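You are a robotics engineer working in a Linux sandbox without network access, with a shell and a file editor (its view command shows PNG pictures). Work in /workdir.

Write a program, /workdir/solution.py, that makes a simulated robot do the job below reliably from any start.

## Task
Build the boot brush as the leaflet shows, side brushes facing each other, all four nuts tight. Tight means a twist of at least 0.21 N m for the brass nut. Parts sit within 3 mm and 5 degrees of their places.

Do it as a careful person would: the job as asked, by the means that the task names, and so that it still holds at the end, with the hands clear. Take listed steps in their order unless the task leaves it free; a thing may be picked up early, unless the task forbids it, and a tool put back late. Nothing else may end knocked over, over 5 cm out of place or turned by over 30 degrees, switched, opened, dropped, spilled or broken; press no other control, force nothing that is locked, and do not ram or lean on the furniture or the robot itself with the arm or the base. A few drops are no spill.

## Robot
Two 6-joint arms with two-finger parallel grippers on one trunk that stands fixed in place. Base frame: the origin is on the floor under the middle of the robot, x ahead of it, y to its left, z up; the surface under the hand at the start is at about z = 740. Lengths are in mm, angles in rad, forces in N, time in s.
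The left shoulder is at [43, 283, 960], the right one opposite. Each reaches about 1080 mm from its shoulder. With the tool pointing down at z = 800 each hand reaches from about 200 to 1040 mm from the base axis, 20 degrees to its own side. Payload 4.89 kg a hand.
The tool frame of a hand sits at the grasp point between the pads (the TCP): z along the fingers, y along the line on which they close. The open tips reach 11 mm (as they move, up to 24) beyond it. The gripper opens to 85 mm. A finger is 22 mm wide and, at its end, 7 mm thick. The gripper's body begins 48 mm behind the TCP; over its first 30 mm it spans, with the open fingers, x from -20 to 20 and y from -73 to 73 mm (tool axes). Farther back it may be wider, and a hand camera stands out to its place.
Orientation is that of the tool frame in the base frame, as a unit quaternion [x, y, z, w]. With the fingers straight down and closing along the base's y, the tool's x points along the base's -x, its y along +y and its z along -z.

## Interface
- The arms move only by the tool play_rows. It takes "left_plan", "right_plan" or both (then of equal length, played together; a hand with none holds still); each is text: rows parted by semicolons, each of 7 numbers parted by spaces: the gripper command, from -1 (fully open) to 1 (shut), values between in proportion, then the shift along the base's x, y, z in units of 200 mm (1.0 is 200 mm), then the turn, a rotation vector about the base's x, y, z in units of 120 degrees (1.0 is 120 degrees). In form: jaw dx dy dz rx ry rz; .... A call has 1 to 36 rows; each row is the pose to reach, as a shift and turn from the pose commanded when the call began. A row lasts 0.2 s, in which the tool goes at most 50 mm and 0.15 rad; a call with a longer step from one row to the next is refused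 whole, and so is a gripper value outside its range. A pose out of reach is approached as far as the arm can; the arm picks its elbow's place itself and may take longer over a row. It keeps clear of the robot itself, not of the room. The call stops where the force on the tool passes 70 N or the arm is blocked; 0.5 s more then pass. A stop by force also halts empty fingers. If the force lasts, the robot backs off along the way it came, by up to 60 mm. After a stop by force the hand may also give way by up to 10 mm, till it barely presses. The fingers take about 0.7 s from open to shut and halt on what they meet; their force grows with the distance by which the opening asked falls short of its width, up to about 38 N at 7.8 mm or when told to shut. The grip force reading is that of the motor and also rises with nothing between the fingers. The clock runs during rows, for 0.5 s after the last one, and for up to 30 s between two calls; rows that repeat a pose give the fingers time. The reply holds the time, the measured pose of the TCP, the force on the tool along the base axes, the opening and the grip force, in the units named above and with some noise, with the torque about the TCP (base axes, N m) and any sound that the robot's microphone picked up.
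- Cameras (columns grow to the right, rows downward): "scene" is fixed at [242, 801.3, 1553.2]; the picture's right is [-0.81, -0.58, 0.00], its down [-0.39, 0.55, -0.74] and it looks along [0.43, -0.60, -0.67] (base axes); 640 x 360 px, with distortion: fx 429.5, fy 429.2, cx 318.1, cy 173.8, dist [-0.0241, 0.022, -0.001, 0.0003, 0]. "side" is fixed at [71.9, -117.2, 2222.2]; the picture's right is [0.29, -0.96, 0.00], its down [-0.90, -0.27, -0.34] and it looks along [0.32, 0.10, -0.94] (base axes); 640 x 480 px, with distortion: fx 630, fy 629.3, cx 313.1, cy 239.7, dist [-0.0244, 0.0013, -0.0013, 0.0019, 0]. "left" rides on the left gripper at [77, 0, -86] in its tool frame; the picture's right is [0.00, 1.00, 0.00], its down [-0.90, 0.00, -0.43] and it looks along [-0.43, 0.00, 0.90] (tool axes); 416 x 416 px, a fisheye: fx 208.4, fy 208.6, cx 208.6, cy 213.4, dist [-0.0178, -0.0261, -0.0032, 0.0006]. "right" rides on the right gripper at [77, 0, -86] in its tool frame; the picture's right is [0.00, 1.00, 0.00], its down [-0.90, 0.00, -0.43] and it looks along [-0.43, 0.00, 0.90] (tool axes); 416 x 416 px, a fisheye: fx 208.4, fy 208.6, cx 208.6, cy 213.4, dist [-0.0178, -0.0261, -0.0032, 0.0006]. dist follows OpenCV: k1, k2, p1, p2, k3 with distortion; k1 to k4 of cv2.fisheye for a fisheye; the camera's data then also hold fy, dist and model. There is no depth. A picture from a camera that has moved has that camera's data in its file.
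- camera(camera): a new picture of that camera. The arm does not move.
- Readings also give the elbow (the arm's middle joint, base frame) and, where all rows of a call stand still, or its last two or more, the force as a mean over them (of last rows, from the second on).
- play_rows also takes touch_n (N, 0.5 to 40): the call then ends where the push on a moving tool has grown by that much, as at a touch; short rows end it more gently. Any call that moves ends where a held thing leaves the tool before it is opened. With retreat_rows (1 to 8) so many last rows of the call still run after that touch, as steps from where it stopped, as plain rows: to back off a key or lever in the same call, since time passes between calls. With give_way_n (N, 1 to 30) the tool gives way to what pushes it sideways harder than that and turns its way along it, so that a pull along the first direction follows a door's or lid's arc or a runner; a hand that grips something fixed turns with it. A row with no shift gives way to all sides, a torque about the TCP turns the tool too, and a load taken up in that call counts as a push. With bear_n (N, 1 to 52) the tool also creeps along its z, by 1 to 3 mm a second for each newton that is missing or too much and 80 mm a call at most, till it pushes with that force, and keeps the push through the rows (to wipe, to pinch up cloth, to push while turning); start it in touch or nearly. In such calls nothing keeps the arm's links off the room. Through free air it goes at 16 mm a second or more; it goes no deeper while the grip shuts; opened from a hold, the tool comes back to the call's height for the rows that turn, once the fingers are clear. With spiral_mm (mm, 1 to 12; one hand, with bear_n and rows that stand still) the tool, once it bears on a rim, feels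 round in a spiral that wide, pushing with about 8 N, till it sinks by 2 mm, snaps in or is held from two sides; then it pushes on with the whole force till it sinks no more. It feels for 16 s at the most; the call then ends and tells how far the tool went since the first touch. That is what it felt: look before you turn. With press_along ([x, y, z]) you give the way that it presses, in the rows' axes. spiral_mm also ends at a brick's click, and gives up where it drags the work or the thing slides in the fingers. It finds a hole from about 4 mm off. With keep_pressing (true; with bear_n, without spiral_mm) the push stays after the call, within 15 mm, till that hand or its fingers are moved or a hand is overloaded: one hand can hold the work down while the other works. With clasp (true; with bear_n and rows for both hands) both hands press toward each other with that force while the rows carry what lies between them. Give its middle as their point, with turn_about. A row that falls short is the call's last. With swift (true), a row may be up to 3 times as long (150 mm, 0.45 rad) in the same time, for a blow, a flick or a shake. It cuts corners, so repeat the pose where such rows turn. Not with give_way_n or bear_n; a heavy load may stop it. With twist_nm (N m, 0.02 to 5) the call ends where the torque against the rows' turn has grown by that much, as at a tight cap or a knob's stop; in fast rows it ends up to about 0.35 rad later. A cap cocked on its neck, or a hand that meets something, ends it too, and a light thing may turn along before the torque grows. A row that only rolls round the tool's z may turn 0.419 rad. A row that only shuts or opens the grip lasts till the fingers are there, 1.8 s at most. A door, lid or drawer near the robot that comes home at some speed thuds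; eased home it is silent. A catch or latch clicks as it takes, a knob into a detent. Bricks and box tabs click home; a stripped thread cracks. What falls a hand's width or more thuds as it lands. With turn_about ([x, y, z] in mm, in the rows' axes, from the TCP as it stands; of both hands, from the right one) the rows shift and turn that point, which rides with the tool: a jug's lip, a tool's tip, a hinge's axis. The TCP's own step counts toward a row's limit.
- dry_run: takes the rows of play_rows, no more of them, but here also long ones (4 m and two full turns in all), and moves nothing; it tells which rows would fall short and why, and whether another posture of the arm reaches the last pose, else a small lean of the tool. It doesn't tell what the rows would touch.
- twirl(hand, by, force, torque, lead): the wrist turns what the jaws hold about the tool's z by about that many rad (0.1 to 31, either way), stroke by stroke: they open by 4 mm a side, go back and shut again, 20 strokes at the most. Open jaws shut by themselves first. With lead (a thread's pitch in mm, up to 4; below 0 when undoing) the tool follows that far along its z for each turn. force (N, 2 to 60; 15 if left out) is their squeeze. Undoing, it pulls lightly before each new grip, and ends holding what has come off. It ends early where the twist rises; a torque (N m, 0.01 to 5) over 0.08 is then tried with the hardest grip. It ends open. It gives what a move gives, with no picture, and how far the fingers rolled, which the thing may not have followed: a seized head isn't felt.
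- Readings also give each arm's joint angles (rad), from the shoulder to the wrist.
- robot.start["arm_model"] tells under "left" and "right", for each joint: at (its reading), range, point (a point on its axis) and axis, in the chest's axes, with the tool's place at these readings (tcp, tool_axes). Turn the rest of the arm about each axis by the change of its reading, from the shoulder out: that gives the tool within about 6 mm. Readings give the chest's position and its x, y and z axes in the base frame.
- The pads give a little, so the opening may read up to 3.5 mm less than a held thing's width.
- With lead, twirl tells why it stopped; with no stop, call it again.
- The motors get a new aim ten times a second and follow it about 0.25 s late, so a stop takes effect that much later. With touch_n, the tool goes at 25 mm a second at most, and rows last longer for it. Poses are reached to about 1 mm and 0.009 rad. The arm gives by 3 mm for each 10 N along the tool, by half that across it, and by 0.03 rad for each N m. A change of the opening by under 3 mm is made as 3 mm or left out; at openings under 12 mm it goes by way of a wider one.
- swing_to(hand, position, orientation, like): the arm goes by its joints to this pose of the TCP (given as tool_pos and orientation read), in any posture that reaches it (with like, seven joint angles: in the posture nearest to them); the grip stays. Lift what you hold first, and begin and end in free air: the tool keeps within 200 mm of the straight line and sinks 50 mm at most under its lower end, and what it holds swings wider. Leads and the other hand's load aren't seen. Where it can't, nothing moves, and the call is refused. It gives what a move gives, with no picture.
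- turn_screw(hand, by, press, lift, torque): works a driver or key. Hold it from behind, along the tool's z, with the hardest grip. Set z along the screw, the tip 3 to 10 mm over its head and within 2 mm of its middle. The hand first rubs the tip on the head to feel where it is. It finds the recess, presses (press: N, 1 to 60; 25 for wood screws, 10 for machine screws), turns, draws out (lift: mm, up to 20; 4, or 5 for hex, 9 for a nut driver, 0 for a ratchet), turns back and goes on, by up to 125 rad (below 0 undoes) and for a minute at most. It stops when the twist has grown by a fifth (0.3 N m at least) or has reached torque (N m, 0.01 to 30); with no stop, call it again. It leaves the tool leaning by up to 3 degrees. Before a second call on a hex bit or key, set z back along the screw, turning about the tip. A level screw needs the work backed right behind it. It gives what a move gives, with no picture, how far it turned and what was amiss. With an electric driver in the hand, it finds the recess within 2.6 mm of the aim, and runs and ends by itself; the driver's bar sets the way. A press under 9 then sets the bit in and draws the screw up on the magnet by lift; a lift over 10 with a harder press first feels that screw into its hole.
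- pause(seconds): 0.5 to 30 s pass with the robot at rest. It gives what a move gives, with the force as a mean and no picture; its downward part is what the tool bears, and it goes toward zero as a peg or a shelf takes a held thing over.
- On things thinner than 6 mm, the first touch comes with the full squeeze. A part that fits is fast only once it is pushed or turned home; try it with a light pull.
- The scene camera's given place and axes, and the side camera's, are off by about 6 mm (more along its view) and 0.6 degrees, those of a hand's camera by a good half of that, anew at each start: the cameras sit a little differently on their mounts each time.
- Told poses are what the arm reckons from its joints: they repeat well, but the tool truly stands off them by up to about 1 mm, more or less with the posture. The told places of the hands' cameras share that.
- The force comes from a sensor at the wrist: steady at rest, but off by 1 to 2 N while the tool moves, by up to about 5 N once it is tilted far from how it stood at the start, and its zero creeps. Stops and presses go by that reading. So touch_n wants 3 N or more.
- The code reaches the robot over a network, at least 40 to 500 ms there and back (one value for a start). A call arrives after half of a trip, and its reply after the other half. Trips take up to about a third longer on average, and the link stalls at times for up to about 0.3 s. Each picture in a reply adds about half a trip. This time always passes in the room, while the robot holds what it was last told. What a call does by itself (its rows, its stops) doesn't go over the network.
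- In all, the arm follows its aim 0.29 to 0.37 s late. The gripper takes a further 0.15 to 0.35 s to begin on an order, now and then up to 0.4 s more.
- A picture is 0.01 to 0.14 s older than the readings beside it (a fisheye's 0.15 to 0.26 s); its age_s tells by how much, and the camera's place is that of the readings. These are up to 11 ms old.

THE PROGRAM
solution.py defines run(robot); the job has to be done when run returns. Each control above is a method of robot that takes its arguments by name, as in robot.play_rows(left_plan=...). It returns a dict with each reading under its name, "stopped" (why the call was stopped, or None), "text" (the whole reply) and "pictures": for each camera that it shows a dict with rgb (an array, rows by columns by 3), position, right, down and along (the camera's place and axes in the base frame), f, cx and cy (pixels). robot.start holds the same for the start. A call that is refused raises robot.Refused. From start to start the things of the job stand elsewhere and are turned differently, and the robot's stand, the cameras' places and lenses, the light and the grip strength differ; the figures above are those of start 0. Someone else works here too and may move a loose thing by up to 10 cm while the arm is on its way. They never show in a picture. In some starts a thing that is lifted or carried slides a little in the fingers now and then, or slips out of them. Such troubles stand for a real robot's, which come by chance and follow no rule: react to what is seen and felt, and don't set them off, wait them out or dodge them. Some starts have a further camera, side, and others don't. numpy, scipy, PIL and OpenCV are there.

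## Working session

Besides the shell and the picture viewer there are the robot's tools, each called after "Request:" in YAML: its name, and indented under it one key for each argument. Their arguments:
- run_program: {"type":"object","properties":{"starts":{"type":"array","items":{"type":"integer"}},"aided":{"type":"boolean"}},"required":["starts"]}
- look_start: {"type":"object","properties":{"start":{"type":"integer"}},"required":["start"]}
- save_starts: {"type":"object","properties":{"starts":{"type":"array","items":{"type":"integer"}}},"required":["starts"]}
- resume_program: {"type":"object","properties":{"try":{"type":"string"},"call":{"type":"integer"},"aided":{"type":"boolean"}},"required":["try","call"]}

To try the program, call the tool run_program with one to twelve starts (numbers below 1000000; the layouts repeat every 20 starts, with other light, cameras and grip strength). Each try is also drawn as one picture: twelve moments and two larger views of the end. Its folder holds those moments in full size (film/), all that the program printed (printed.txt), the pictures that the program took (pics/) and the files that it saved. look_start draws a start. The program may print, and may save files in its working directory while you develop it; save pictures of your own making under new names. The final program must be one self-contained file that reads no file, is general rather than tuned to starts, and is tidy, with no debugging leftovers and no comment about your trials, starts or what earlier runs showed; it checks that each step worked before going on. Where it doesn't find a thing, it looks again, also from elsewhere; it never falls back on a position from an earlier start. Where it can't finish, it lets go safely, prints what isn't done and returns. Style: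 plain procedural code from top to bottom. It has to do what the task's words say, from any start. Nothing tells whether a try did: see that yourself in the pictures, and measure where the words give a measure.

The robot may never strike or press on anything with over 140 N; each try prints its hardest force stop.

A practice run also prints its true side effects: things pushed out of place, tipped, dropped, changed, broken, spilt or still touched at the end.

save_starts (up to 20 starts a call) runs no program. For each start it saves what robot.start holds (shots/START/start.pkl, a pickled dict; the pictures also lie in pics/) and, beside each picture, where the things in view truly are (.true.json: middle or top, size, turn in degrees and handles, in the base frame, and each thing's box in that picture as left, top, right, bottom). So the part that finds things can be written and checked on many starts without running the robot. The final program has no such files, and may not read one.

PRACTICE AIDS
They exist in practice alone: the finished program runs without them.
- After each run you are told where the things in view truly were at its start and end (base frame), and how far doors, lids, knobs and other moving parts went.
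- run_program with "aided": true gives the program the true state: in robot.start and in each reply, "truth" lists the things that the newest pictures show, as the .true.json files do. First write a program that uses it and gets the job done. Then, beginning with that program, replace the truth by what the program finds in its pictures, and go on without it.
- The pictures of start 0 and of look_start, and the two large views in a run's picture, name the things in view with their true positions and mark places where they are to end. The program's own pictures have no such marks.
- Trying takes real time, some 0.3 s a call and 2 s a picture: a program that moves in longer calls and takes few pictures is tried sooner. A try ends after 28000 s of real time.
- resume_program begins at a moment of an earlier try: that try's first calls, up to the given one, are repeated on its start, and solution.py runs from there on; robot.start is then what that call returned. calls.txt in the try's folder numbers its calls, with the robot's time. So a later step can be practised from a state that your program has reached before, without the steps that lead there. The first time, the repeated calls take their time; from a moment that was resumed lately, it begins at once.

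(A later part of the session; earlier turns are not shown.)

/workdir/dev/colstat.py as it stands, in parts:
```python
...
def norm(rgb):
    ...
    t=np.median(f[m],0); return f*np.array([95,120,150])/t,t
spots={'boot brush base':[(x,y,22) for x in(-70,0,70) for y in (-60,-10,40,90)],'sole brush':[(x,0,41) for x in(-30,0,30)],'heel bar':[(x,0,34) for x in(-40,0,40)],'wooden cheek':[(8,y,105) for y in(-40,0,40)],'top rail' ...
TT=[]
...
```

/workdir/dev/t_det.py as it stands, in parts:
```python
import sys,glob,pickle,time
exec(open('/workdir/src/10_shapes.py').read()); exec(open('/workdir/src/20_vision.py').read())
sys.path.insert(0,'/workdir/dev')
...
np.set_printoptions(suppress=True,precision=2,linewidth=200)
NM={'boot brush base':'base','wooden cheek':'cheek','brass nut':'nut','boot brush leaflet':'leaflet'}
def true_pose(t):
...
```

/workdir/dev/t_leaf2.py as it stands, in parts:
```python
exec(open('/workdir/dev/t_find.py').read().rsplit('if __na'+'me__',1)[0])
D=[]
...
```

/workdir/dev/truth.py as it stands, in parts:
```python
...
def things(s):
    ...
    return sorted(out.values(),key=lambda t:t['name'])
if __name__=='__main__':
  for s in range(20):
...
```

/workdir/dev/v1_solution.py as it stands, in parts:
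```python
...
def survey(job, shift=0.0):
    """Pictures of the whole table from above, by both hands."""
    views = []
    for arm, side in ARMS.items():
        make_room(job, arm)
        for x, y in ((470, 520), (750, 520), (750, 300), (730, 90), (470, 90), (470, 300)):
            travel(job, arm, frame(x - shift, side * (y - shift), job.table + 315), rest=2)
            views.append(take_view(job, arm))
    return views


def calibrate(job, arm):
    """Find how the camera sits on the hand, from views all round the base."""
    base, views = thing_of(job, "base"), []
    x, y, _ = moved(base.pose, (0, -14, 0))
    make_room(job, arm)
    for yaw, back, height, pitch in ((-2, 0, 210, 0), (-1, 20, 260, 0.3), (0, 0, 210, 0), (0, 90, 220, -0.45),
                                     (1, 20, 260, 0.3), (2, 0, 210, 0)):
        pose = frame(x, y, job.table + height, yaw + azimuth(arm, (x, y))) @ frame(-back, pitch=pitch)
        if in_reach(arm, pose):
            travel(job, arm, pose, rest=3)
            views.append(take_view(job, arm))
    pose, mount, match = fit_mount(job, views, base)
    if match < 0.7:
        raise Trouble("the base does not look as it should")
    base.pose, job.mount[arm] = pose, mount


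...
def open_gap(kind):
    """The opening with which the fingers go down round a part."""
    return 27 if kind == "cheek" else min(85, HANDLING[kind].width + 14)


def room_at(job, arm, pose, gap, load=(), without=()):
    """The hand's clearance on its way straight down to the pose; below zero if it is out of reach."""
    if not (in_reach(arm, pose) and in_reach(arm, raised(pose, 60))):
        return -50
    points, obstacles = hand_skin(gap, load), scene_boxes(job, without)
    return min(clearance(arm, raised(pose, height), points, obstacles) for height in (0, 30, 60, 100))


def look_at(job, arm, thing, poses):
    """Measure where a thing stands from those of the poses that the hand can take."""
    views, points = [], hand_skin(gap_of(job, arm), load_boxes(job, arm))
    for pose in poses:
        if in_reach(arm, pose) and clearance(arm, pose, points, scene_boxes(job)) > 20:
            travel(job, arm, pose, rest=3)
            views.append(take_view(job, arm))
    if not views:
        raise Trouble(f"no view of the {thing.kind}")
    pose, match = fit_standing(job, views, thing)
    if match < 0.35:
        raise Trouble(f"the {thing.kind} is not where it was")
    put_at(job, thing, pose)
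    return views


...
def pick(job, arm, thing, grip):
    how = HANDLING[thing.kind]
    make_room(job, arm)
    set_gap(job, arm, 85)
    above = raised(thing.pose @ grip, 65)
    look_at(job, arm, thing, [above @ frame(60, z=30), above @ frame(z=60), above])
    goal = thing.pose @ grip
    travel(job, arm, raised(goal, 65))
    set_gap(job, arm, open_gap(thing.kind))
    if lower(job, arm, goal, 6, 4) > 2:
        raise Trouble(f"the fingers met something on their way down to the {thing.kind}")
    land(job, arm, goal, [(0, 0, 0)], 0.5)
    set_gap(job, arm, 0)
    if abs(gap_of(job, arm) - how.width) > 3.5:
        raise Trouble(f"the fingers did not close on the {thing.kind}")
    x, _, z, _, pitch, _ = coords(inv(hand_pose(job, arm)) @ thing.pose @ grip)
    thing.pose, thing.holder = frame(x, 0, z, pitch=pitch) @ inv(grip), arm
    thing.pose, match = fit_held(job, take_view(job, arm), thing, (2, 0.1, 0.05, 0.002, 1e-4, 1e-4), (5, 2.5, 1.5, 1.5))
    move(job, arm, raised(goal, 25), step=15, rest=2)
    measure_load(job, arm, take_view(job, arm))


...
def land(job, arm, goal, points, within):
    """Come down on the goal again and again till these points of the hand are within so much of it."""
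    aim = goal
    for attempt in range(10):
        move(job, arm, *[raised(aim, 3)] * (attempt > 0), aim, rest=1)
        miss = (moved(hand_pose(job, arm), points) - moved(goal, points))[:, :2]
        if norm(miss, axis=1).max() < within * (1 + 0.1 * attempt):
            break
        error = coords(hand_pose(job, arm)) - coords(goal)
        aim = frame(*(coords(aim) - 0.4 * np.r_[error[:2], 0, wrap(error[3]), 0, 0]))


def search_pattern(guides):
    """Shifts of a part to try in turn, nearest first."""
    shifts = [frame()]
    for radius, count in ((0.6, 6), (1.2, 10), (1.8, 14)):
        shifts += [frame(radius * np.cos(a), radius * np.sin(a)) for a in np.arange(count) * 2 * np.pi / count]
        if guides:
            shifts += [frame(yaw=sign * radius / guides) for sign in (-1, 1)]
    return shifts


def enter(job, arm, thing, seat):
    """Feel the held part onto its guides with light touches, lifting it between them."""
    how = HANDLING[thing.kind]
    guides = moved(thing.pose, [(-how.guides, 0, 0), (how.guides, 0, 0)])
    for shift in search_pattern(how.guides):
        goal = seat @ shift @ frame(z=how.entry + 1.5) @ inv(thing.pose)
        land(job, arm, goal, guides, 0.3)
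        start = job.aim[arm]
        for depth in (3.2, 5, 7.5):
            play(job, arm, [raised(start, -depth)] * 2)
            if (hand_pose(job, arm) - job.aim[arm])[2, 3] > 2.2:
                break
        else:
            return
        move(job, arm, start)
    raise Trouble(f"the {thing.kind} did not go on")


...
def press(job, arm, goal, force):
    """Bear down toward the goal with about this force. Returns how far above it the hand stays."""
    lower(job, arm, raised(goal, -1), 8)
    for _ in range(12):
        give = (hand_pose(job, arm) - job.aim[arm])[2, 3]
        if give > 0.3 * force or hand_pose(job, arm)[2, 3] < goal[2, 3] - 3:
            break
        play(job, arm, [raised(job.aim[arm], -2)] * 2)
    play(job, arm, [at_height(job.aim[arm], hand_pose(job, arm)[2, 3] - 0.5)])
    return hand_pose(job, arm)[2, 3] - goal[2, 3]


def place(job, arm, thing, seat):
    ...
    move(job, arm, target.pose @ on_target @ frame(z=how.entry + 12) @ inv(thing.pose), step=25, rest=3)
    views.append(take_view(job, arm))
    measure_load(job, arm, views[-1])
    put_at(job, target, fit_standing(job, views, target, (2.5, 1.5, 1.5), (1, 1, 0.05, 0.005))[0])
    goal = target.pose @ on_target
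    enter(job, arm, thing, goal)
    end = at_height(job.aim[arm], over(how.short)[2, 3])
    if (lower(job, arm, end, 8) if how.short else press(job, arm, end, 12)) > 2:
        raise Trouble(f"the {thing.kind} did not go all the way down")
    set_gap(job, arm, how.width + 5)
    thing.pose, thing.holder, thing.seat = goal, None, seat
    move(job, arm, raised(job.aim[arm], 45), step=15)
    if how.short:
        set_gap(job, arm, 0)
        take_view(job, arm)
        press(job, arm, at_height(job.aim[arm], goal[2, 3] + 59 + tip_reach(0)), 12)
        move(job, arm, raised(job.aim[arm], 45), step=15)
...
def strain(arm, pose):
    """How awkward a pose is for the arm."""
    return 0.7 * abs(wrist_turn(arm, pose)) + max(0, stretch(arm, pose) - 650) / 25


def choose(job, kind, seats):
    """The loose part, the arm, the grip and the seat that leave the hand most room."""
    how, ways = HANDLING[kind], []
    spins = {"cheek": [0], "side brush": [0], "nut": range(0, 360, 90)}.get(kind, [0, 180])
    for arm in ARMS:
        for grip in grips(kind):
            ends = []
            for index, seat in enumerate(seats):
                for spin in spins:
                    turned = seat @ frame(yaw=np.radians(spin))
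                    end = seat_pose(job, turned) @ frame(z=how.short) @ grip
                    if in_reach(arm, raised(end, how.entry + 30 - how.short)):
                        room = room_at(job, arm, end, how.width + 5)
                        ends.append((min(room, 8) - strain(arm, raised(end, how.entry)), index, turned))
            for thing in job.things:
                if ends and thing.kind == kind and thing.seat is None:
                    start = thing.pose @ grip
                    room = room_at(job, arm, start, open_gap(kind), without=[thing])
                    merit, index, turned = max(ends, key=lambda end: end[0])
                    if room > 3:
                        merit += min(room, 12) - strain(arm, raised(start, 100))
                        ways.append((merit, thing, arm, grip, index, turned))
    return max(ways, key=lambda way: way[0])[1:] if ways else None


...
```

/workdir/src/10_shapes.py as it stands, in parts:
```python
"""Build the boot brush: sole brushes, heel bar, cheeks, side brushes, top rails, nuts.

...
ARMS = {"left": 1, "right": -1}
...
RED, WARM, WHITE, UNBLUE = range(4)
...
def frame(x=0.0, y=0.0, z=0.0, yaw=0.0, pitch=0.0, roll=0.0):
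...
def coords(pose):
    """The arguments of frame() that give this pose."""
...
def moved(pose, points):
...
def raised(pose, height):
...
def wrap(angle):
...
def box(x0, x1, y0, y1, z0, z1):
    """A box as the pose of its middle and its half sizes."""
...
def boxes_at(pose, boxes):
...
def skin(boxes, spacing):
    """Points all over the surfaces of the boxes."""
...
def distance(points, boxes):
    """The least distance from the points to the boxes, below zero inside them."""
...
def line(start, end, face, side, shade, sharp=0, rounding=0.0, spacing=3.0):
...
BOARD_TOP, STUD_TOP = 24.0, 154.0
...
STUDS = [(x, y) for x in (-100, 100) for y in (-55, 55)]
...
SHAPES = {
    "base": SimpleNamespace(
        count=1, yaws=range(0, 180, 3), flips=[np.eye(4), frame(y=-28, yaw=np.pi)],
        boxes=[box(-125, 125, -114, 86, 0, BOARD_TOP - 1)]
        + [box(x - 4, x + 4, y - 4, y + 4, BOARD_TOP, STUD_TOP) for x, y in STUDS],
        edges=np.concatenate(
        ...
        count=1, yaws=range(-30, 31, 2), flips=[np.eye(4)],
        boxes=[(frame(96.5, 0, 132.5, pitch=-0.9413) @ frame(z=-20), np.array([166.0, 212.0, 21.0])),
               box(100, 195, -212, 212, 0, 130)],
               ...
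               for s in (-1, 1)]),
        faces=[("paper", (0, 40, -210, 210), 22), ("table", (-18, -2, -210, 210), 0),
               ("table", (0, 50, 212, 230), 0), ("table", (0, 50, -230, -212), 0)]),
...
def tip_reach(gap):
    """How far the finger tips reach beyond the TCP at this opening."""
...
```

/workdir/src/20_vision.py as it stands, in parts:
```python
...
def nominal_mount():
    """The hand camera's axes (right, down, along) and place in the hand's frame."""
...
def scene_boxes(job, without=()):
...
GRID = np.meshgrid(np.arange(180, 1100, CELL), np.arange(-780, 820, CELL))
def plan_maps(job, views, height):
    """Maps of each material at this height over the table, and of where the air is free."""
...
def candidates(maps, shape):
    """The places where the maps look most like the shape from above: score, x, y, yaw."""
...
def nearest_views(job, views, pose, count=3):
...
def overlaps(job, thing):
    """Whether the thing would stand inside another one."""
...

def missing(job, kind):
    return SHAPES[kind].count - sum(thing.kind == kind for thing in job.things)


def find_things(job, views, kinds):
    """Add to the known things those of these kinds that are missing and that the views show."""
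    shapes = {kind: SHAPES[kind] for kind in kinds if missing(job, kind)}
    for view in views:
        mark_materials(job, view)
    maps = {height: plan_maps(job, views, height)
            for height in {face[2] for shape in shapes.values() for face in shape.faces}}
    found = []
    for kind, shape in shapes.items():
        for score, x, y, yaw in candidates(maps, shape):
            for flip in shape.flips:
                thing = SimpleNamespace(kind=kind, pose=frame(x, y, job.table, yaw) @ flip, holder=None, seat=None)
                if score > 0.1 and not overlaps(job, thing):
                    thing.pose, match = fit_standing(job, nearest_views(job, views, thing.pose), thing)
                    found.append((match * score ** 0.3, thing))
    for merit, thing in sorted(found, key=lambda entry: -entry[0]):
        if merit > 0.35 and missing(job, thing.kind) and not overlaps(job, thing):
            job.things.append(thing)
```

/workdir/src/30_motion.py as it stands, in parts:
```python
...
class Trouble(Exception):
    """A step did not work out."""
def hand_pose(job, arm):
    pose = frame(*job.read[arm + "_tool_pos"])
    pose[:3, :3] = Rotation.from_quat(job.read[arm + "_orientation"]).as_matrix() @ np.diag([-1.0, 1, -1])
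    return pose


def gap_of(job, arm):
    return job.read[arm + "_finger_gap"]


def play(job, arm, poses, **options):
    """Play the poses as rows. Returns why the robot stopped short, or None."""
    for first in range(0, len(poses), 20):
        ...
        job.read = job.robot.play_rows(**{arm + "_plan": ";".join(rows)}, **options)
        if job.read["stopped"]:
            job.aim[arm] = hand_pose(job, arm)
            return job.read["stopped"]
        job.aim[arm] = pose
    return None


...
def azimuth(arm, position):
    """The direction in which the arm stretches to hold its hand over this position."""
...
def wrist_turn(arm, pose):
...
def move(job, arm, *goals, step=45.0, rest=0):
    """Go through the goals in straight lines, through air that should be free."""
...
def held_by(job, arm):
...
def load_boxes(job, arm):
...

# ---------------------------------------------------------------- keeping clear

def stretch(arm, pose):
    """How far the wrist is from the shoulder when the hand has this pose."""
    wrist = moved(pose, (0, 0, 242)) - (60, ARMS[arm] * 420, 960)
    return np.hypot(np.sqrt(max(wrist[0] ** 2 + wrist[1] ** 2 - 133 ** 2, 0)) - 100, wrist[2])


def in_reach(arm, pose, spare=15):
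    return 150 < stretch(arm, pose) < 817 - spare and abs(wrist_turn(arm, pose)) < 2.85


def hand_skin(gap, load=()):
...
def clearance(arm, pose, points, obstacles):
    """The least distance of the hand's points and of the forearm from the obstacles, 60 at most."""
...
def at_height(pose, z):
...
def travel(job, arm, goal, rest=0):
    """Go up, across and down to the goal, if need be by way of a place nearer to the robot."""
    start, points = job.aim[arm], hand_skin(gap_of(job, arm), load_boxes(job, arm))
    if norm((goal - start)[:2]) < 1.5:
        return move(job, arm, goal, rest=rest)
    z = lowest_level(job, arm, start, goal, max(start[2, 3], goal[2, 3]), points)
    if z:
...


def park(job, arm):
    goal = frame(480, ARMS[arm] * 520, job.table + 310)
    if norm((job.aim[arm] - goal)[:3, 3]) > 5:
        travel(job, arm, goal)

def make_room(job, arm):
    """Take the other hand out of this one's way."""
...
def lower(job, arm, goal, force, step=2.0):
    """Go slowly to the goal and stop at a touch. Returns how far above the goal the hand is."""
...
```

```bash
cd /workdir && python3 - <<'E'
import re
p='src/10_shapes.py'; s=open(p).read()
a=s.index('        boxes=[(frame(96.5, 0, 132.5'); b=s.index('        faces=[("paper"')
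s=s[:a]+'''        boxes=[(frame(70, 0, 132, pitch=-1.082) @ frame(z=-10), np.array([150.0, 212.0, 11.0])),
               box(105, 195, -212, 212, 0, 190)],
        edges=np.concatenate(
            [line((0, -210, 1), (0, 210, 1), (-0.883, 0, 0.469), (-0.469, 0, -0.883), RED, 1, spacing=10)]
            + [line((0, s * 210, 1), (70, s * 210, 132), (-0.883, 0, 0.469), (0, s, 0), RED, 1, spacing=10)
               for s in (-1, 1)]),
'''+s[b:]
s=s.replace('("paper", (0, 40, -210, 210), 22)','("paper", (0, 30, -210, 210), 28)')
open(p,'w').write(s)

p='src/20_vision.py'; s=open(p).read()
a=s.index('def missing(job, kind):')
s=s[:a]+'''def missing(job, kind):
    return SHAPES[kind].count - sum(thing.kind == kind for thing in job.things)


def new_thing(kind, pose):
    """A thing in the room; while a hand holds it, its pose is given in that hand's frame."""
    return SimpleNamespace(kind=kind, pose=pose, holder=None, seat=None)


def forget(job, thing):
    job.things = [other for other in job.things if other is not thing]


def put_at(job, thing, pose):
    """Note a thing's new pose; what is built on the base goes along with it."""
    if thing is job.base:
        for other in job.things:
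            if other.seat is not None:
                other.pose = pose @ inv(thing.pose) @ other.pose
    thing.pose = pose


def find_base(job, views):
    """Note where the views show the base. Returns whether they do."""
    shape, fits, before = SHAPES["base"], [], job.base.pose
    for _, x, y, yaw in candidates({BOARD_TOP: plan_maps(job, views, BOARD_TOP)}, shape):
        for flip in shape.flips:
            put_at(job, job.base, frame(x, y, job.table, yaw) @ flip)
            fits.append(fit_standing(job, nearest_views(job, views, job.base.pose), job.base))
    pose, match = max(fits, key=lambda fit: fit[1])
    put_at(job, job.base, pose if match > 0.35 else before)
    return match > 0.35


def find_things(job, views):
    """Forget the loose things that are no longer in their places, and add those that the views show."""
    for thing in job.things:
        if thing is not job.base and thing.seat is None and thing.holder is None:
            thing.pose, match = fit_standing(job, nearest_views(job, views, thing.pose), thing)
            if match < 0.5:
                forget(job, thing)
    shapes = {kind: shape for kind, shape in SHAPES.items() if missing(job, kind)}
    maps = {height: plan_maps(job, views, height)
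            for height in {face[2] for shape in shapes.values() for face in shape.faces}}
    found = []
    for kind, shape in shapes.items():
        for score, x, y, yaw in candidates(maps, shape):
            for flip in shape.flips:
                thing = new_thing(kind, frame(x, y, job.table, yaw) @ flip)
                if score > 0.1 and not overlaps(job, thing):
                    thing.pose, match = fit_standing(job, nearest_views(job, views, thing.pose), thing)
                    found.append((match * score ** 0.3, thing))
    for merit, thing in sorted(found, key=lambda entry: -entry[0]):
        if merit > 0.35 and missing(job, thing.kind) and not overlaps(job, thing):
            job.things.append(thing)


def table_outline(job, views):
    """The corners of the table top, as far as the views show it."""
    seen = (plan_maps(job, views, 0)[0]["table"] > 0.7).astype(np.uint8)
    _, labels, sizes, _ = cv2.connectedComponentsWithStats(cv2.erode(seen, np.ones((5, 5), np.uint8)))
    top = labels == 1 + sizes[1:, cv2.CC_STAT_AREA].argmax()
    return cv2.convexHull(np.c_[GRID[0][top], GRID[1][top]].astype(np.float32))
'''
open(p,'w').write(s)

p='src/30_motion.py'; s=open(p).read()
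s=s.replace('''        if job.read["stopped"]:
            job.aim[arm] = hand_pose(job, arm)
            return job.read["stopped"]
        job.aim[arm] = pose
    return None
''','''        job.aim[arm] = hand_pose(job, arm) if job.read["stopped"] else pose
        load = held_by(job, arm)
        if load and gap_of(job, arm) < HANDLING[load.kind].width - 6:
            forget(job, load)
            raise Trouble(f"the {load.kind} slipped out of the {arm} hand")
        if job.read["stopped"]:
            return job.read["stopped"]
    return None
''')
s=s.replace('''    return 150 < stretch(arm, pose) < 817 - spare and abs(wrist_turn(arm, pose)) < 2.85
''','''    return (150 < stretch(arm, pose) < 817 - spare and abs(wrist_turn(arm, pose)) < 2.85
            and ARMS[arm] * pose[1, 3] > -310)
''')
open(p,'w').write(s)
E
cat > src/40_job.py <<'E'


# ---------------------------------------------------------------- looking round

def views_from(job, arm, poses):
    """Pictures from those of the poses that the hand can take."""
    views, points = [], hand_skin(gap_of(job, arm), load_boxes(job, arm))
    for pose in poses:
        if in_reach(arm, pose) and clearance(arm, pose, points, scene_boxes(job)) > 20:
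            travel(job, arm, pose, rest=3)
            views.append(take_view(job, arm))
    return views


def survey(job, shift):
    """Pictures of the whole table from above, by both hands."""
    views = []
    for arm, side in ARMS.items():
        make_room(job, arm)
        spots = np.add([(470, 520), (750, 520), (750, 300), (730, 90), (470, 90), (470, 300)], shift)
        views += views_from(job, arm, [frame(x, side * y, job.table + SURVEY_HEIGHT) for x, y in spots])
    for view in views:
        mark_materials(job, view)
    return views


def calibrate(job, arm):
    """Find how the camera sits on the hand, from views all round the base."""
    x, y, _ = moved(job.base.pose, (0, -14, 0))
    make_room(job, arm)
    stances = ((-2, 0, 210, 0), (-1, 20, 260, 0.3), (0, 0, 210, 0), (0, 90, 220, -0.45), (1, 20, 260, 0.3), (2, 0, 210, 0))
    views = views_from(job, arm, [frame(x, y, job.table + height, yaw + azimuth(arm, (x, y))) @ frame(-back, pitch=pitch)
                                  for yaw, back, height, pitch in stances])
    pose, mount, match = fit_mount(job, views, job.base) if len(views) > 2 else (None, None, 0)
    if match < 0.7:
        raise Trouble("the base does not look as it should")
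    job.base.pose, job.mount[arm] = pose, mount
    job.calibrated.add(arm)


def take_stock(job):
    """Raise both hands, find everything on the table anew and put down what they still hold."""
    for arm in ARMS:
        rise(job, arm)
    views = []
    for shift in SURVEY_SHIFTS:
        views += survey(job, shift)
        if find_base(job, views):
            find_things(job, views)
            if len(job.calibrated) < len(ARMS):
                for arm in reversed(ARMS):
                    calibrate(job, arm)
                find_things(job, views)
            if not any(missing(job, kind) for kind in SHAPES):
                break
    if not job.calibrated:
        raise Trouble("the base is nowhere to be seen")
    job.outline = table_outline(job, views)
    for arm in ARMS:
        if held_by(job, arm):
            set_down(job, arm)


def look_at(job, arm, thing, poses):
    """Measure where a thing stands. Returns the views."""
    views = views_from(job, arm, poses)
    if not views:
        raise Trouble(f"no view of the {thing.kind}")
    pose, match = fit_standing(job, views, thing)
    if match < 0.35:
        raise Trouble(f"the {thing.kind} is not where it was")
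    put_at(job, thing, pose)
    return views


# ---------------------------------------------------------------- picking up and setting down

# grip: the hand's place on the part. width: what lies between the fingers. turns: the
# headings of the hand on the part. entry: how far over its seat the part first meets its
# guides. short: how far over its seat the fingers have to let it go. guides: points that
# have to line up.
HANDLING = {
    "sole brush": SimpleNamespace(grip=(0, 0, 28), back=8, width=36, turns=(0, 180), entry=10, short=0, guides=35),
    "heel bar": SimpleNamespace(grip=(0, 0, 32), back=0, width=16, turns=(0, 180), entry=16, short=0, guides=45),
    "cheek": SimpleNamespace(grip=(0, -8.5, 99), back=0, width=15, turns=(0, 180), entry=130, short=0, guides=55),
    "side brush": SimpleNamespace(grip=(0, 0, 61), back=0, width=72, turns=(90, 270), entry=60, short=17, guides=36),
    "top rail": SimpleNamespace(grip=(0, 0, 25.5), back=0, width=32, turns=(0, 180), entry=25, short=0, guides=55),
    "nut": SimpleNamespace(grip=(0, 0, 26.5), back=0, width=30, turns=range(0, 360, 45), entry=17, short=0, guides=0),
}


def grips(kind):
    how = HANDLING[kind]
    return [frame(*how.grip, np.radians(turn)) @ frame(how.back) for turn in how.turns]


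def open_gap(kind):
    """The opening with which the fingers go down round a part."""
    return 27 if kind == "cheek" else min(85, HANDLING[kind].width + 14)


def room_at(job, arm, pose, gap, load=(), without=()):
    """The hand's clearance on its way straight down to the pose; below zero if it is out of reach."""
    if not (in_reach(arm, pose) and in_reach(arm, raised(pose, 60))):
        return -50
    points, obstacles = hand_skin(gap, load), scene_boxes(job, without)
    return min(clearance(arm, raised(pose, height), points, obstacles) for height in (0, 30, 60, 100))


def pick(job, arm, thing, grip):
    how = HANDLING[thing.kind]
    make_room(job, arm)
    set_gap(job, arm, 85)
    above = raised(thing.pose @ grip, 65)
    look_at(job, arm, thing, [above @ frame(60, z=30), above @ frame(z=60), above @ frame(z=150)][:2] + [above])
    goal = thing.pose @ grip
    set_gap(job, arm, open_gap(thing.kind))
    travel(job, arm, raised(goal, 65))
    if lower(job, arm, goal, 6, 4) > 2:
        raise Trouble(f"the fingers met something on their way down to the {thing.kind}")
    land(job, arm, goal, [(0, 0, 0)], 0.5)
    set_gap(job, arm, 0)
    if abs(gap_of(job, arm) - how.width) > 3.5:
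        set_gap(job, arm, open_gap(thing.kind))
        raise Trouble(f"the fingers did not close on the {thing.kind}")
    x, _, z, _, pitch, _ = coords(inv(hand_pose(job, arm)) @ thing.pose @ grip)
    thing.pose, thing.holder = frame(x, 0, z, pitch=pitch) @ inv(grip), arm
    thing.pose, match = fit_held(job, take_view(job, arm), thing, (2, 0.1, 0.05, 0.002, 1e-4, 1e-4), (5, 2.5, 1.5, 1.5))
    move(job, arm, raised(goal, 25), step=15, rest=2)
    measure_load(job, arm, take_view(job, arm))


def measure_load(job, arm, view):
    thing = held_by(job, arm)
    return fit_held(job, view, thing, (2, 0.1, 2, 0.002, 0.03, 0.002))[0]


def free_place(job, arm):
    """A roomy pose on the table for what the hand holds, in easy reach of both arms if there is one."""
    thing, obstacles, spots, places = held_by(job, arm), scene_boxes(job), [], []
    for x in range(280, 900, 25):
        for y in range(-550, 551, 25):
            hand = frame(x, y, job.table + 120, azimuth(arm, (x, y)))
            if in_reach(arm, hand, 40) and cv2.pointPolygonTest(job.outline, (x, y), True) > 85:
                room = distance(np.array([[x, y, job.table + 10], [x, y, job.table + 120]]), obstacles)
                shared = all(in_reach(other, hand, 50) for other in ARMS)
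                spots.append((min(room, 130) + 60 * shared - abs(y) / 50, x, y, shared))
    for _, x, y, shared in sorted(spots, reverse=True)[:30:2]:
        for turn in np.arange(-1.5, 1.6, 0.5):
            place = frame(x, y, job.table, azimuth(arm, (x, y)) + turn + coords(thing.pose)[3])
            room = room_at(job, arm, place @ inv(thing.pose), open_gap(thing.kind), load_boxes(job, arm))
            if room > 8:
                places.append((min(room, 35) + 20 * shared - abs(turn), place))
    if not places:
        raise Trouble(f"no room to set the {thing.kind} down")
    return max(places, key=lambda entry: entry[0])[1]


def set_down(job, arm):
    thing = held_by(job, arm)
    make_room(job, arm)
    place = free_place(job, arm)
    goal = place @ inv(thing.pose)
    travel(job, arm, raised(goal, 40))
    lower(job, arm, raised(goal, -6), 5)
    thing.pose, thing.holder = place, None
    set_gap(job, arm, open_gap(thing.kind))
    move(job, arm, raised(goal, 65), step=15)


# ---------------------------------------------------------------- fitting a part

def land(job, arm, goal, points, within):
    """Come down on the goal again and again till these points of the hand are within so much of it."""
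    aim = goal
    for attempt in range(10):
        move(job, arm, *[raised(aim, 3)] * (attempt > 0), aim, rest=1)
        miss = (moved(hand_pose(job, arm), points) - moved(goal, points))[:, :2]
        if norm(miss, axis=1).max() < within * (1 + 0.1 * attempt):
            break
        error = coords(hand_pose(job, arm)) - coords(goal)
        aim = frame(*(coords(aim) - 0.4 * np.r_[error[:2], 0, wrap(error[3]), 0, 0]))


def search_pattern(guides):
    """Shifts of a part to try in turn, nearest first."""
    shifts = [frame()]
    for radius, count in ((0.6, 6), (1.2, 10), (1.8, 14)):
        shifts += [frame(radius * np.cos(a), radius * np.sin(a)) for a in np.arange(count) * 2 * np.pi / count]
        if guides:
            shifts += [frame(yaw=sign * radius / guides) for sign in (-1, 1)]
    return shifts


def enter(job, arm, thing, seat):
    """Feel the held part onto its guides with light touches, lifting it between them."""
    how = HANDLING[thing.kind]
    guides = moved(thing.pose, [(-how.guides, 0, 0), (how.guides, 0, 0)])
    for shift in search_pattern(how.guides):
        goal = seat @ shift @ frame(z=how.entry + 1.5) @ inv(thing.pose)
        land(job, arm, goal, guides, 0.3)
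        start = job.aim[arm]
        for depth in (3.2, 5.5) if thing.kind == "nut" else (3.2, 5, 7.5):
            play(job, arm, [raised(start, -depth)] * 2)
            if (hand_pose(job, arm) - job.aim[arm])[2, 3] > 2.2:
                break
        else:
            return
        move(job, arm, start)
    raise Trouble(f"the {thing.kind} did not go on")


def press(job, arm, goal, force):
    """Bear down toward the goal with about this force. Returns how far above it the hand stays."""
    lower(job, arm, raised(goal, -1), 8)
    for _ in range(12):
        give = (hand_pose(job, arm) - job.aim[arm])[2, 3]
        if give > 0.3 * force or hand_pose(job, arm)[2, 3] < goal[2, 3] - 3:
            break
        play(job, arm, [raised(job.aim[arm], -2)] * 2)
    play(job, arm, [at_height(job.aim[arm], hand_pose(job, arm)[2, 3] - 0.5)])
    return hand_pose(job, arm)[2, 3] - goal[2, 3]


def place(job, arm, thing, seat):
    how, base = HANDLING[thing.kind], job.base

    def over(height):
        return base.pose @ seat @ frame(z=height) @ inv(thing.pose)

    target = base
    if thing.kind == "side brush":
        target = min((t for t in job.things if t.kind == "cheek"), key=lambda t: norm((t.pose - over(0))[:2, 3]))
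    high = over(max(STUD_TOP + 25 - seat[2, 3], how.entry + 25))
    views = look_at(job, arm, target, [high @ frame(y=45), high])
    on_target = seat if target is base else frame(0, 5.5, 45)
    move(job, arm, target.pose @ on_target @ frame(z=how.entry + 12) @ inv(thing.pose), step=25, rest=3)
    views.append(take_view(job, arm))
    measure_load(job, arm, views[-1])
    put_at(job, target, fit_standing(job, views, target, (2.5, 1.5, 1.5), (1, 1, 0.05, 0.005))[0])
    goal = target.pose @ on_target
    enter(job, arm, thing, goal)
    end = at_height(job.aim[arm], over(how.short)[2, 3])
    if (lower(job, arm, end, 8) if how.short else press(job, arm, end, 12)) > 2:
        raise Trouble(f"the {thing.kind} did not go all the way down")
    thing.pose, thing.holder, thing.seat = goal, None, seat
    set_gap(job, arm, how.width + 5)
    move(job, arm, raised(job.aim[arm], 45), step=15)
    if how.short:
        set_gap(job, arm, 0)
        take_view(job, arm)
        press(job, arm, at_height(job.aim[arm], goal[2, 3] + 59 + tip_reach(0)), 12)
        move(job, arm, raised(job.aim[arm], 45), step=15)


def fit_nut(job, arm, thing, seat):
    how, base = HANDLING[thing.kind], job.base
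    high = base.pose @ seat @ frame(z=how.entry + 25) @ inv(thing.pose)
    views = look_at(job, arm, base, [high @ frame(y=45), high @ frame(45), high])
    measure_load(job, arm, views[-1])
    enter(job, arm, thing, base.pose @ seat)
    thing.pose, thing.holder, thing.seat = base.pose @ seat, None, seat
    for _ in range(6):
        job.read = job.robot.twirl(hand=arm, by=31, lead=1.8, torque=0.3)
        job.aim[arm] = hand_pose(job, arm)
        if job.read["stopped"]:
            break
    job.jaw[arm] = 1 - gap_of(job, arm) / 42.6
    move(job, arm, raised(job.aim[arm], 25), step=15, rest=3)
    fit_standing(job, [take_view(job, arm)], thing, (7, 4, 2.5, 1.5, 1.5), (0.3, 0.3, 4, 0.001))


# ---------------------------------------------------------------- the order of work

def strain(arm, pose):
    """How awkward a pose is for the arm."""
    return 0.7 * abs(wrist_turn(arm, pose)) + max(0, stretch(arm, pose) - 650) / 25


def ways_to_pick(job, thing):
    """The arms and grips that can take the thing, each with its merit."""
    ways = []
    for arm in ARMS:
        for index, grip in enumerate(grips(thing.kind)):
            room = room_at(job, arm, thing.pose @ grip, open_gap(thing.kind), without=[thing])
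            if room > 3:
                ways.append((min(room, 12) - strain(arm, raised(thing.pose @ grip, 100)), arm, index))
    return ways


def loose_parts(job):
    return [thing for thing in job.things if thing.kind in HANDLING and thing.seat is None]


def choose(job, kind, seats):
    """The loose part, the arm, the grip and the seat that leave the hand most room."""
    how, ways, ends = HANDLING[kind], [], {}
    spins = {"cheek": [0], "side brush": [0], "nut": range(0, 360, 90)}.get(kind, [0, 180])
    for arm in ARMS:
        for index, grip in enumerate(grips(kind)):
            for number, seat in enumerate(seats):
                for spin in spins:
                    turned = seat @ frame(yaw=np.radians(spin))
                    end = job.base.pose @ turned @ frame(z=how.short) @ grip
                    if in_reach(arm, raised(end, how.entry + 30 - how.short)):
                        merit = min(room_at(job, arm, end, how.width + 5), 8) - strain(arm, raised(end, how.entry))
                        ends.setdefault((arm, index), []).append((merit, number, turned))
    for thing in loose_parts(job):
        for merit, arm, index in ways_to_pick(job, thing) if thing.kind == kind else []:
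            for more, number, turned in ends.get((arm, index), []):
                ways.append((merit + more, thing, arm, grips(kind)[index], number, turned))
    return max(ways, key=lambda way: way[0])[1:] if ways else None


def rearrange(job, kind):
    """Carry a part of this kind, or else its nearest neighbour, to a better place."""
    wanted = [thing for thing in loose_parts(job) if thing.kind == kind]
    if not wanted:
        raise Trouble(f"no {kind} is to be seen")
    for thing in sorted(loose_parts(job), key=lambda thing: min(norm((thing.pose - w.pose)[:2, 3]) for w in wanted)):
        ways = ways_to_pick(job, thing)
        if ways:
            _, arm, index = max(ways)
            pick(job, arm, thing, grips(thing.kind)[index])
            return set_down(job, arm)
    raise Trouble(f"no hand can get at the {kind}")


STEPS = [
    ("sole brush", [frame(0, 0, BOARD_TOP)]),
    ("sole brush", [frame(0, y, BOARD_TOP) for y in (-52, 52)]),
    ("heel bar", [frame(0, -97, BOARD_TOP)]),
    ("cheek", [frame(100 * side, 0, BOARD_TOP, side * np.pi / 2) for side in (-1, 1)]),
    ("side brush", [frame(94.5 * side, 0, BOARD_TOP + 45, side * np.pi / 2) for side in (-1, 1)]),
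    ("top rail", [frame(100 * side, 0, BOARD_TOP + 105, np.pi / 2) for side in (-1, 1)]),
    ("nut", [frame(x, y, BOARD_TOP + 113) for x, y in STUDS]),
]


def fit_next(job, kind, seats):
    """Fit one part of this kind and strike its seat from the list."""
    for _ in range(4):
        way = choose(job, kind, seats)
        if way:
            thing, arm, grip, number, seat = way
            pick(job, arm, thing, grip)
            (fit_nut if kind == "nut" else place)(job, arm, thing, seat)
            del seats[number]
            return
        rearrange(job, kind)
    raise Trouble(f"no hand can bring the {kind} to its seat")


def run(robot):
    base = new_thing("base", frame(z=-1000))
    job = SimpleNamespace(robot=robot, read=robot.start, table=740.0, base=base, things=[base], calibrated=set(),
                          mount={arm: nominal_mount() for arm in ARMS}, jaw={arm: -1.0 for arm in ARMS})
    job.aim = {arm: hand_pose(job, arm) for arm in ARMS}
    steps = [(kind, list(seats)) for kind, seats in STEPS]
    for _ in range(5):
        try:
            take_stock(job)
            for kind, seats in steps:
                while seats:
                    fit_next(job, kind, seats)
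            break
        except Trouble as trouble:
            print(trouble)
    for arm in ARMS:
        rise(job, arm)
        park(job, arm)
E
python3 - <<'E'
p='/workdir/src/30_motion.py'; s=open(p).read()
s=s.replace('''def park(job, arm):
    goal = frame(480, ARMS[arm] * 520, job.table + 310)
''','''def rise(job, arm):
    """Take the hand straight up, as far toward the height for looking round as it can go."""
    start, points = job.aim[arm], hand_skin(gap_of(job, arm), load_boxes(job, arm))
    leaflet = [b for thing in job.things if thing.kind == "leaflet" for b in boxes_at(thing.pose, SHAPES["leaflet"].boxes)]
    for z in np.arange(job.table + SURVEY_HEIGHT, start[2, 3], -15):
        if in_reach(arm, at_height(start, z), 5):
            return move(job, arm, at_height(start, z), step=20)


def park(job, arm):
    goal = frame(480, ARMS[arm] * 520, job.table + SURVEY_HEIGHT)
''')
s=s.replace('''    start, points = job.aim[arm], hand_skin(gap_of(job, arm), load_boxes(job, arm))
    leaflet = [b for thing in job.things if thing.kind == "leaflet" for b in boxes_at(thing.pose, SHAPES["leaflet"].boxes)]
''','''    start = job.aim[arm]
''')
s=s.replace('''# ---------------------------------------------------------------- keeping clear

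''','''# ---------------------------------------------------------------- keeping clear

SURVEY_HEIGHT = 315.0
SURVEY_SHIFTS = [(0, 0), (70, 90), (-110, -60)]


''')
open(p,'w').write(s)
E
cat > dev/fake.py <<'E'
import sys,glob,time,pickle,traceback
for _f in sorted(glob.glob('/workdir/src/*.py')): exec(open(_f).read())
sys.path.insert(0,'/workdir/dev'); from truth import things
np.set_printoptions(suppress=True,precision=1,linewidth=200)
NM={'boot brush base':'base','wooden cheek':'cheek','brass nut':'nut','boot brush leaflet':'leaflet'}
def true_pose(t):
    k=NM.get(t['name'],t['name']); T=frame(*t['centre'][:2],740,np.radians(t['yaw']))
    off={'base':frame(y=14),'cheek':frame(yaw=np.pi/2),'top rail':frame(yaw=np.pi/2),'side brush':frame(16,yaw=np.pi/2),'leaflet':frame(y=-96.5,yaw=np.pi/2)}.get(k,np.eye(4))
    return k,T@off
LEAF={8:(857,57,-0.11),13:(880,-60,0),14:(850,60,0)}
S=SimpleNamespace()
def setread(job,arm,P):
    job.read[arm+'_tool_pos']=list(P[:3,3]); job.read[arm+'_orientation']=list(Rotation.from_matrix(P[:3,:3]@np.diag([-1.,1,-1])).as_quat())
def play(job,arm,poses,**k):
    S.rows+=len(poses)
    for P in poses:
        if stretch(arm,P)>817 or stretch(arm,P)<120 or abs(wrist_turn(arm,P))>2.96: S.notes.append('REACH %s %s %.0f %.2f'%(arm,P[:3,3],stretch(arm,P),wrist_turn(arm,P)))
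    job.aim[arm]=poses[-1]; setread(job,arm,poses[-1]); job.read['stopped']=None
def set_gap(job,arm,gap):
    job.read[arm+'_finger_gap']=gap if gap else S.w
def take_view(job,arm): return SimpleNamespace(arm=arm)
def mark_materials(*a): pass
def fit_standing(job,views,thing,*a):
    S.nv.append((len(views),thing.kind)); return thing.pose,1
def fit_held(job,view,thing,*a): return thing.pose,1
def fit_mount(job,views,base):
    if len(views)<5: S.notes.append('calib%d'%len(views))
    return base.pose,nominal_mount(),1
def find_base(job,views): put_at(job,job.base,S.base); return True
def find_things(job,views):
    if len(job.things)==1: job.things+=[new_thing(k,P) for k,P in S.T if k!='base']
def table_outline(job,views):
    P=np.array([P[:2,3] for k,P in S.T if k!='leaflet']); x0=P[:,0].min()-50; return np.array([(x0,-650),(1000,-650),(1000,650),(x0,650)],np.float32)
_pick=pick
def pick(job,arm,thing,grip):
    S.w=HANDLING[thing.kind].width; r=room_at(job,arm,thing.pose@grip,open_gap(thing.kind),without=[thing])
    if r<10: S.notes.append('%s room %.0f'%(thing.kind,r))
    S.seq+=arm[0]; _pick(job,arm,thing,grip)
_sd=set_down
def set_down(job,arm):
    t=held_by(job,arm); _sd(job,arm); S.notes.append('SET %s %s'%(t.kind,t.pose[:2,3]))
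def press(job,arm,goal,force): play(job,arm,[goal]); return 0
_enter=enter
def enter(job,arm,thing,seat):
    how=HANDLING[thing.kind]; r=room_at(job,arm,seat@frame(z=how.short)@inv(thing.pose),how.width+5)
    if r<2: S.notes.append('%s seatroom %.0f'%(thing.kind,r))
    _enter(job,arm,thing,seat)
class R:
    Refused=KeyError
    def twirl(s,**k): s.start['stopped']='the twist at the wrist rose to the torque asked for'; s.start['fingers rolled']=40; return s.start
def go(s,seed=None):
    S.T=[true_pose(t) for t in things(s)]; S.rows=0; S.notes=[]; S.nv=[]; S.seq=''
    if s in LEAF: S.T.append(('leaflet',frame(*LEAF[s][:2],740,LEAF[s][2])))
    if seed is not None:
        rng=np.random.default_rng(seed*100+s); job=SimpleNamespace(things=[new_thing(k,P) for k,P in S.T])
        P=np.array([P[:2,3] for k,P in S.T if k!='leaflet']); lo,hi=P.min(0),P.max(0)
        for t in job.things:
            if t.kind=='leaflet': continue
            old=t.pose
            for _ in range(30):
                d=rng.uniform(-70,70,2)*(0.3 if t.kind=='base' else 1); t.pose=frame(*d)@old@frame(yaw=rng.uniform(-3.14,3.14)*(0.05 if t.kind=='base' else 1))
                if (t.pose[:2,3]>lo-20).all() and (t.pose[:2,3]<hi+20).all() and distance(skin(boxes_at(t.pose,SHAPES[t.kind].boxes),6),scene_boxes(job,[t]))>15: break
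            else: t.pose=old
        S.T=[(t.kind,t.pose) for t in job.things]
    S.base=[P for k,P in S.T if k=='base'][0]
    r=R(); d=pickle.load(open('/workdir/shots/%d/start.pkl'%s,'rb')); r.start=d; t0=time.time()
    try: run(r)
    except Exception: print(traceback.format_exc()[-400:])
    print(s,seed,S.seq,'rows',S.rows,'%.0fs'%(time.time()-t0),S.notes[:8],[k for n,k in S.nv if n<2 and k!='nut'],flush=True)
if __name__=='__main__':
    seed=None if sys.argv[1]=='-' else int(sys.argv[1])
    for s in (map(int,sys.argv[2:]) if sys.argv[2:] else range(20)): go(s,seed)
E
export OMP_NUM_THREADS=1; (python3 dev/fake.py - 0 1 2 3 4 5 6 7 8 9 > /tmp/a.txt 2>&1 &) ; python3 dev/fake.py - 10 11 12 13 14 15 16 17 18 19 > /tmp/b.txt 2>&1; sleep 10; cat /tmp/a.txt /tmp/b.txt | cut -c1-300
```

```text
0 None lllllrlrrllrlr rows 1907 8s ['sole brush seatroom -0', 'sole brush seatroom -1', 'side brush seatroom -1', 'side brush seatroom -1'] ['base']
1 None llllrlrrrlrrrr rows 1852 8s ['sole brush seatroom -1', 'sole brush seatroom -0', 'side brush seatroom -2', 'side brush seatroom -1'] []
2 None rllllrlrrlllrr rows 1862 9s ['sole brush seatroom -0', 'sole brush seatroom -0', 'side brush seatroom -2', 'side brush seatroom -1'] []
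3 None rllllrlrlrlrll rows 1999 9s ['sole brush seatroom -1', 'sole brush seatroom -1', 'side brush seatroom -2', 'side brush seatroom -1'] []
4 None llllrllrrlrrrr rows 1791 9s ['sole brush seatroom -0', 'sole brush room 9', 'sole brush seatroom -1', 'side brush seatroom -1', 'side brush seatroom -1'] []
5 None lllllrrllllrrr rows 1827 7s ['sole brush seatroom -0', 'sole brush seatroom -1', 'side brush seatroom -2', 'side brush seatroom -1'] []
6 None rllllrrlrlrlrl rows 1947 8s ['sole brush seatroom -0', 'sole brush seatroom -1', 'side brush seatroom -1', 'side brush seatroom -1'] []
7 None rlllrrrrlrrrrr rows 1843 8s ['sole brush seatroom -0', 'sole brush seatroom -1', 'side brush seatroom -1', 'side brush seatroom -1', 'nut room 10'] []
8 None lllllrrllrlrrl rows 1932 8s ['sole brush seatroom -0', 'sole brush seatroom -1', 'side brush seatroom -2', 'side brush seatroom -2', 'nut room 9'] []
9 None lllllrrrlrrrrl rows 1830 9s ['sole brush seatroom -0', 'sole brush seatroom -1', 'side brush seatroom -2', 'side brush seatroom -1'] ['base']
10 None rrllrlrrrlrlrr rows 1948 8s ['sole brush seatroom -1', 'sole brush seatroom -1', 'side brush seatroom -1', 'side brush seatroom -1'] []
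11 None llllrlrrrllrrr rows 1756 9s ['sole brush seatroom -1', 'sole brush seatroom -1', 'side brush seatroom -1', 'side brush seatroom -2'] []
12 None llllrlrrrlrrrl rows 1748 8s ['sole brush seatroom -0', 'sole brush seatroom -0', 'side brush seatroom -1', 'side brush seatroom -1'] []
13 None rlllrlrrrlrrrr rows 1870 8s ['sole brush seatroom -0', 'sole brush seatroom -1', 'side brush seatroom -1', 'side brush room 6', 'side brush seatroom -1', 'nut room 5'] []
no hand can bring the heel bar to its seat
no hand can bring the heel bar to its seat
no hand can bring the heel bar to its seat
no hand can bring the heel bar to its seat
no hand can bring the heel bar to its seat
14 None lllrlrrrrrrrrrrrrrrrrrr rows 2946 27s ['sole brush seatroom -1', 'sole brush seatroom -0', 'top rail room 5', 'SET top rail [530. 300.]', 'SET cheek [ 530. -200.]', 'SET nut [ 680. -150.]', 'SET nut [ 680. -150.]', 'SET nut [ 680. -150.]'] []
15 None lllllrlrrrlrllr rows 1901 11s ['sole brush seatroom -0', 'sole brush seatroom -1', 'SET cheek [505. 275.]', 'side brush seatroom -1', 'side brush seatroom -1'] ['cheek']
16 None lllllrrrlrlllr rows 1811 9s ['sole brush seatroom -1', 'sole brush seatroom -0', 'side brush seatroom -2', 'side brush seatroom -1'] ['base']
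no hand can bring the side brush to its seat
no hand can bring the side brush to its seat
no hand can bring the side brush to its seat
no hand can bring the side brush to its seat
no hand can bring the side brush to its seat
17 None llrlrlrrrlrrrrrrrrrrrrrrrrr rows 3232 31s ['sole brush seatroom -0', 'sole brush seatroom -0', 'side brush seatroom -1', 'SET nut [605. 200.]', 'nut room 4', 'SET nut [ 530. -300.]', 'SET nut [455. 175.]', 'SET nut [ 530. -300.]'] []
18 None rllllrrllrlrlr rows 1910 8s ['sole brush seatroom -1', 'sole brush room 5', 'sole brush seatroom -1', 'heel bar room 5', 'side brush seatroom -2', 'side brush seatroom -1'] []
no hand can bring the heel bar to its seat
no hand can bring the heel bar to its seat
no hand can bring the heel bar to its seat
no hand can bring the heel bar to its seat
no hand can bring the heel bar to its seat
19 None lllllllllllllllllllllll rows 2649 21s ['sole brush seatroom -1', 'sole brush seatroom -1', 'SET cheek [505. 275.]', 'SET cheek [505. 275.]', 'SET cheek [505. 275.]', 'SET cheek [505. 275.]', 'SET cheek [505. 275.]', 'SET cheek [505. 275.]'] []
```

```bash
cd /workdir && cat > dev/t_block.py <<'E'
exec(open('/workdir/dev/fake.py').read().rsplit('if __na'+'me__',1)[0])
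def draw(T,sc=0.42):
    im=np.full((int(850*sc),int(1400*sc),3),230,np.uint8)
    for k,P in T:
        for b in boxes_at(P,SHAPES[k].boxes):
            p=skin([b],50); h=cv2.convexHull((np.c_[700-p[:,1],1100-p[:,0]]*sc).astype(np.int32)); cv2.polylines(im,[h],True,(0,0,0),1)
    return im
ims=[]
for s,kind in ((14,'heel bar'),(17,'side brush'),(19,'heel bar'),(15,'cheek')):
    T=[true_pose(t) for t in things(s)]
    if s in LEAF: T.append(('leaflet',frame(*LEAF[s][:2],740,LEAF[s][2])))
    job=SimpleNamespace(things=[new_thing(k,P) for k,P in T]); job.base=[t for t in job.things if t.kind=='base'][0]
    for t in job.things:
        if t.kind==kind:
            print(s,kind,coords(t.pose)[[0,1,3]],[(a,round(room_at(job,a,t.pose@g,open_gap(kind),without=[t])),round(stretch(a,t.pose@g)),round(wrist_turn(a,t.pose@g),2)) for a in ARMS for g in grips(kind)])
    for k,seats in STEPS:
        if k==kind:
            for seat in seats:
                how=HANDLING[k]; print('   seat',[(a,round(stretch(a,raised(job.base.pose@seat@g,how.entry+30))),round(wrist_turn(a,job.base.pose@seat@g),2)) for a in ARMS for g in grips(kind)])
    ims.append(draw(T))
cv2.imwrite('dev/m.png',np.vstack([np.hstack(ims[:2]),np.hstack(ims[2:])]))
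E
python3 dev/t_block.py
```

```text
14 heel bar [841.  133.    2.1] [('left', -11, 723, np.float64(2.27)), ('left', -11, 723, np.float64(-0.87)), ('right', -50, 849, np.float64(1.6)), ('right', -50, 849, np.float64(-1.54))]
   seat [('left', 518, np.float64(-1.37)), ('left', 518, np.float64(1.77)), ('right', 616, np.float64(-2.33)), ('right', 616, np.float64(0.81))]
17 side brush [ 683.1 -321.1   -1.7] [('left', -50, 863, np.float64(0.61)), ('left', -50, 863, np.float64(-2.53)), ('right', 13, 523, np.float64(-0.07)), ('right', -50, 523, np.float64(3.07))]
17 side brush [ 688.8 -153.8    0.2] [('left', 11, 745, np.float64(2.33)), ('left', 11, 745, np.float64(-0.81)), ('right', 11, 576, np.float64(1.54)), ('right', 11, 576, np.float64(-1.6))]
   seat [('left', 553, np.float64(-1.13)), ('left', 553, np.float64(2.01)), ('right', 606, np.float64(-2.14)), ('right', 606, np.float64(1.01))]
   seat [('left', 676, np.float64(2.26)), ('left', 676, np.float64(-0.89)), ('right', 501, np.float64(1.3)), ('right', 501, np.float64(-1.85))]
19 heel bar [803.  285.    1.4] [('left', 3, 646, np.float64(1.38)), ('left', 3, 646, np.float64(-1.76)), ('right', -50, 917, np.float64(0.75)), ('right', -50, 917, np.float64(-2.39))]
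   seat [('left', 549, np.float64(-2.87)), ('left', 549, np.float64(0.27)), ('right', 700, np.float64(2.57)), ('right', 700, np.float64(-0.57))]
15 cheek [ 814.  -285.    -0.8] [('left', -50, 931, np.float64(-0.19)), ('left', -50, 931, np.float64(2.95)), ('right', 60, 658, np.float64(-0.82)), ('right', 60, 658, np.float64(2.33))]
15 cheek [624.  402.   -3.1] [('left', -50, 464, np.float64(2.99)), ('left', 60, 464, np.float64(-0.15)), ('right', -50, 903, np.float64(2.37)), ('right', -50, 903, np.float64(-0.77))]
   seat [('left', 779, np.float64(1.93)), ('left', 779, np.float64(-1.21)), ('right', 822, np.float64(1.21)), ('right', 822, np.float64(-1.93))]
   seat [('left', 615, np.float64(-1.09)), ('left', 615, np.float64(2.05)), ('right', 655, np.float64(-2.04)), ('right', 655, np.float64(1.1))]
```

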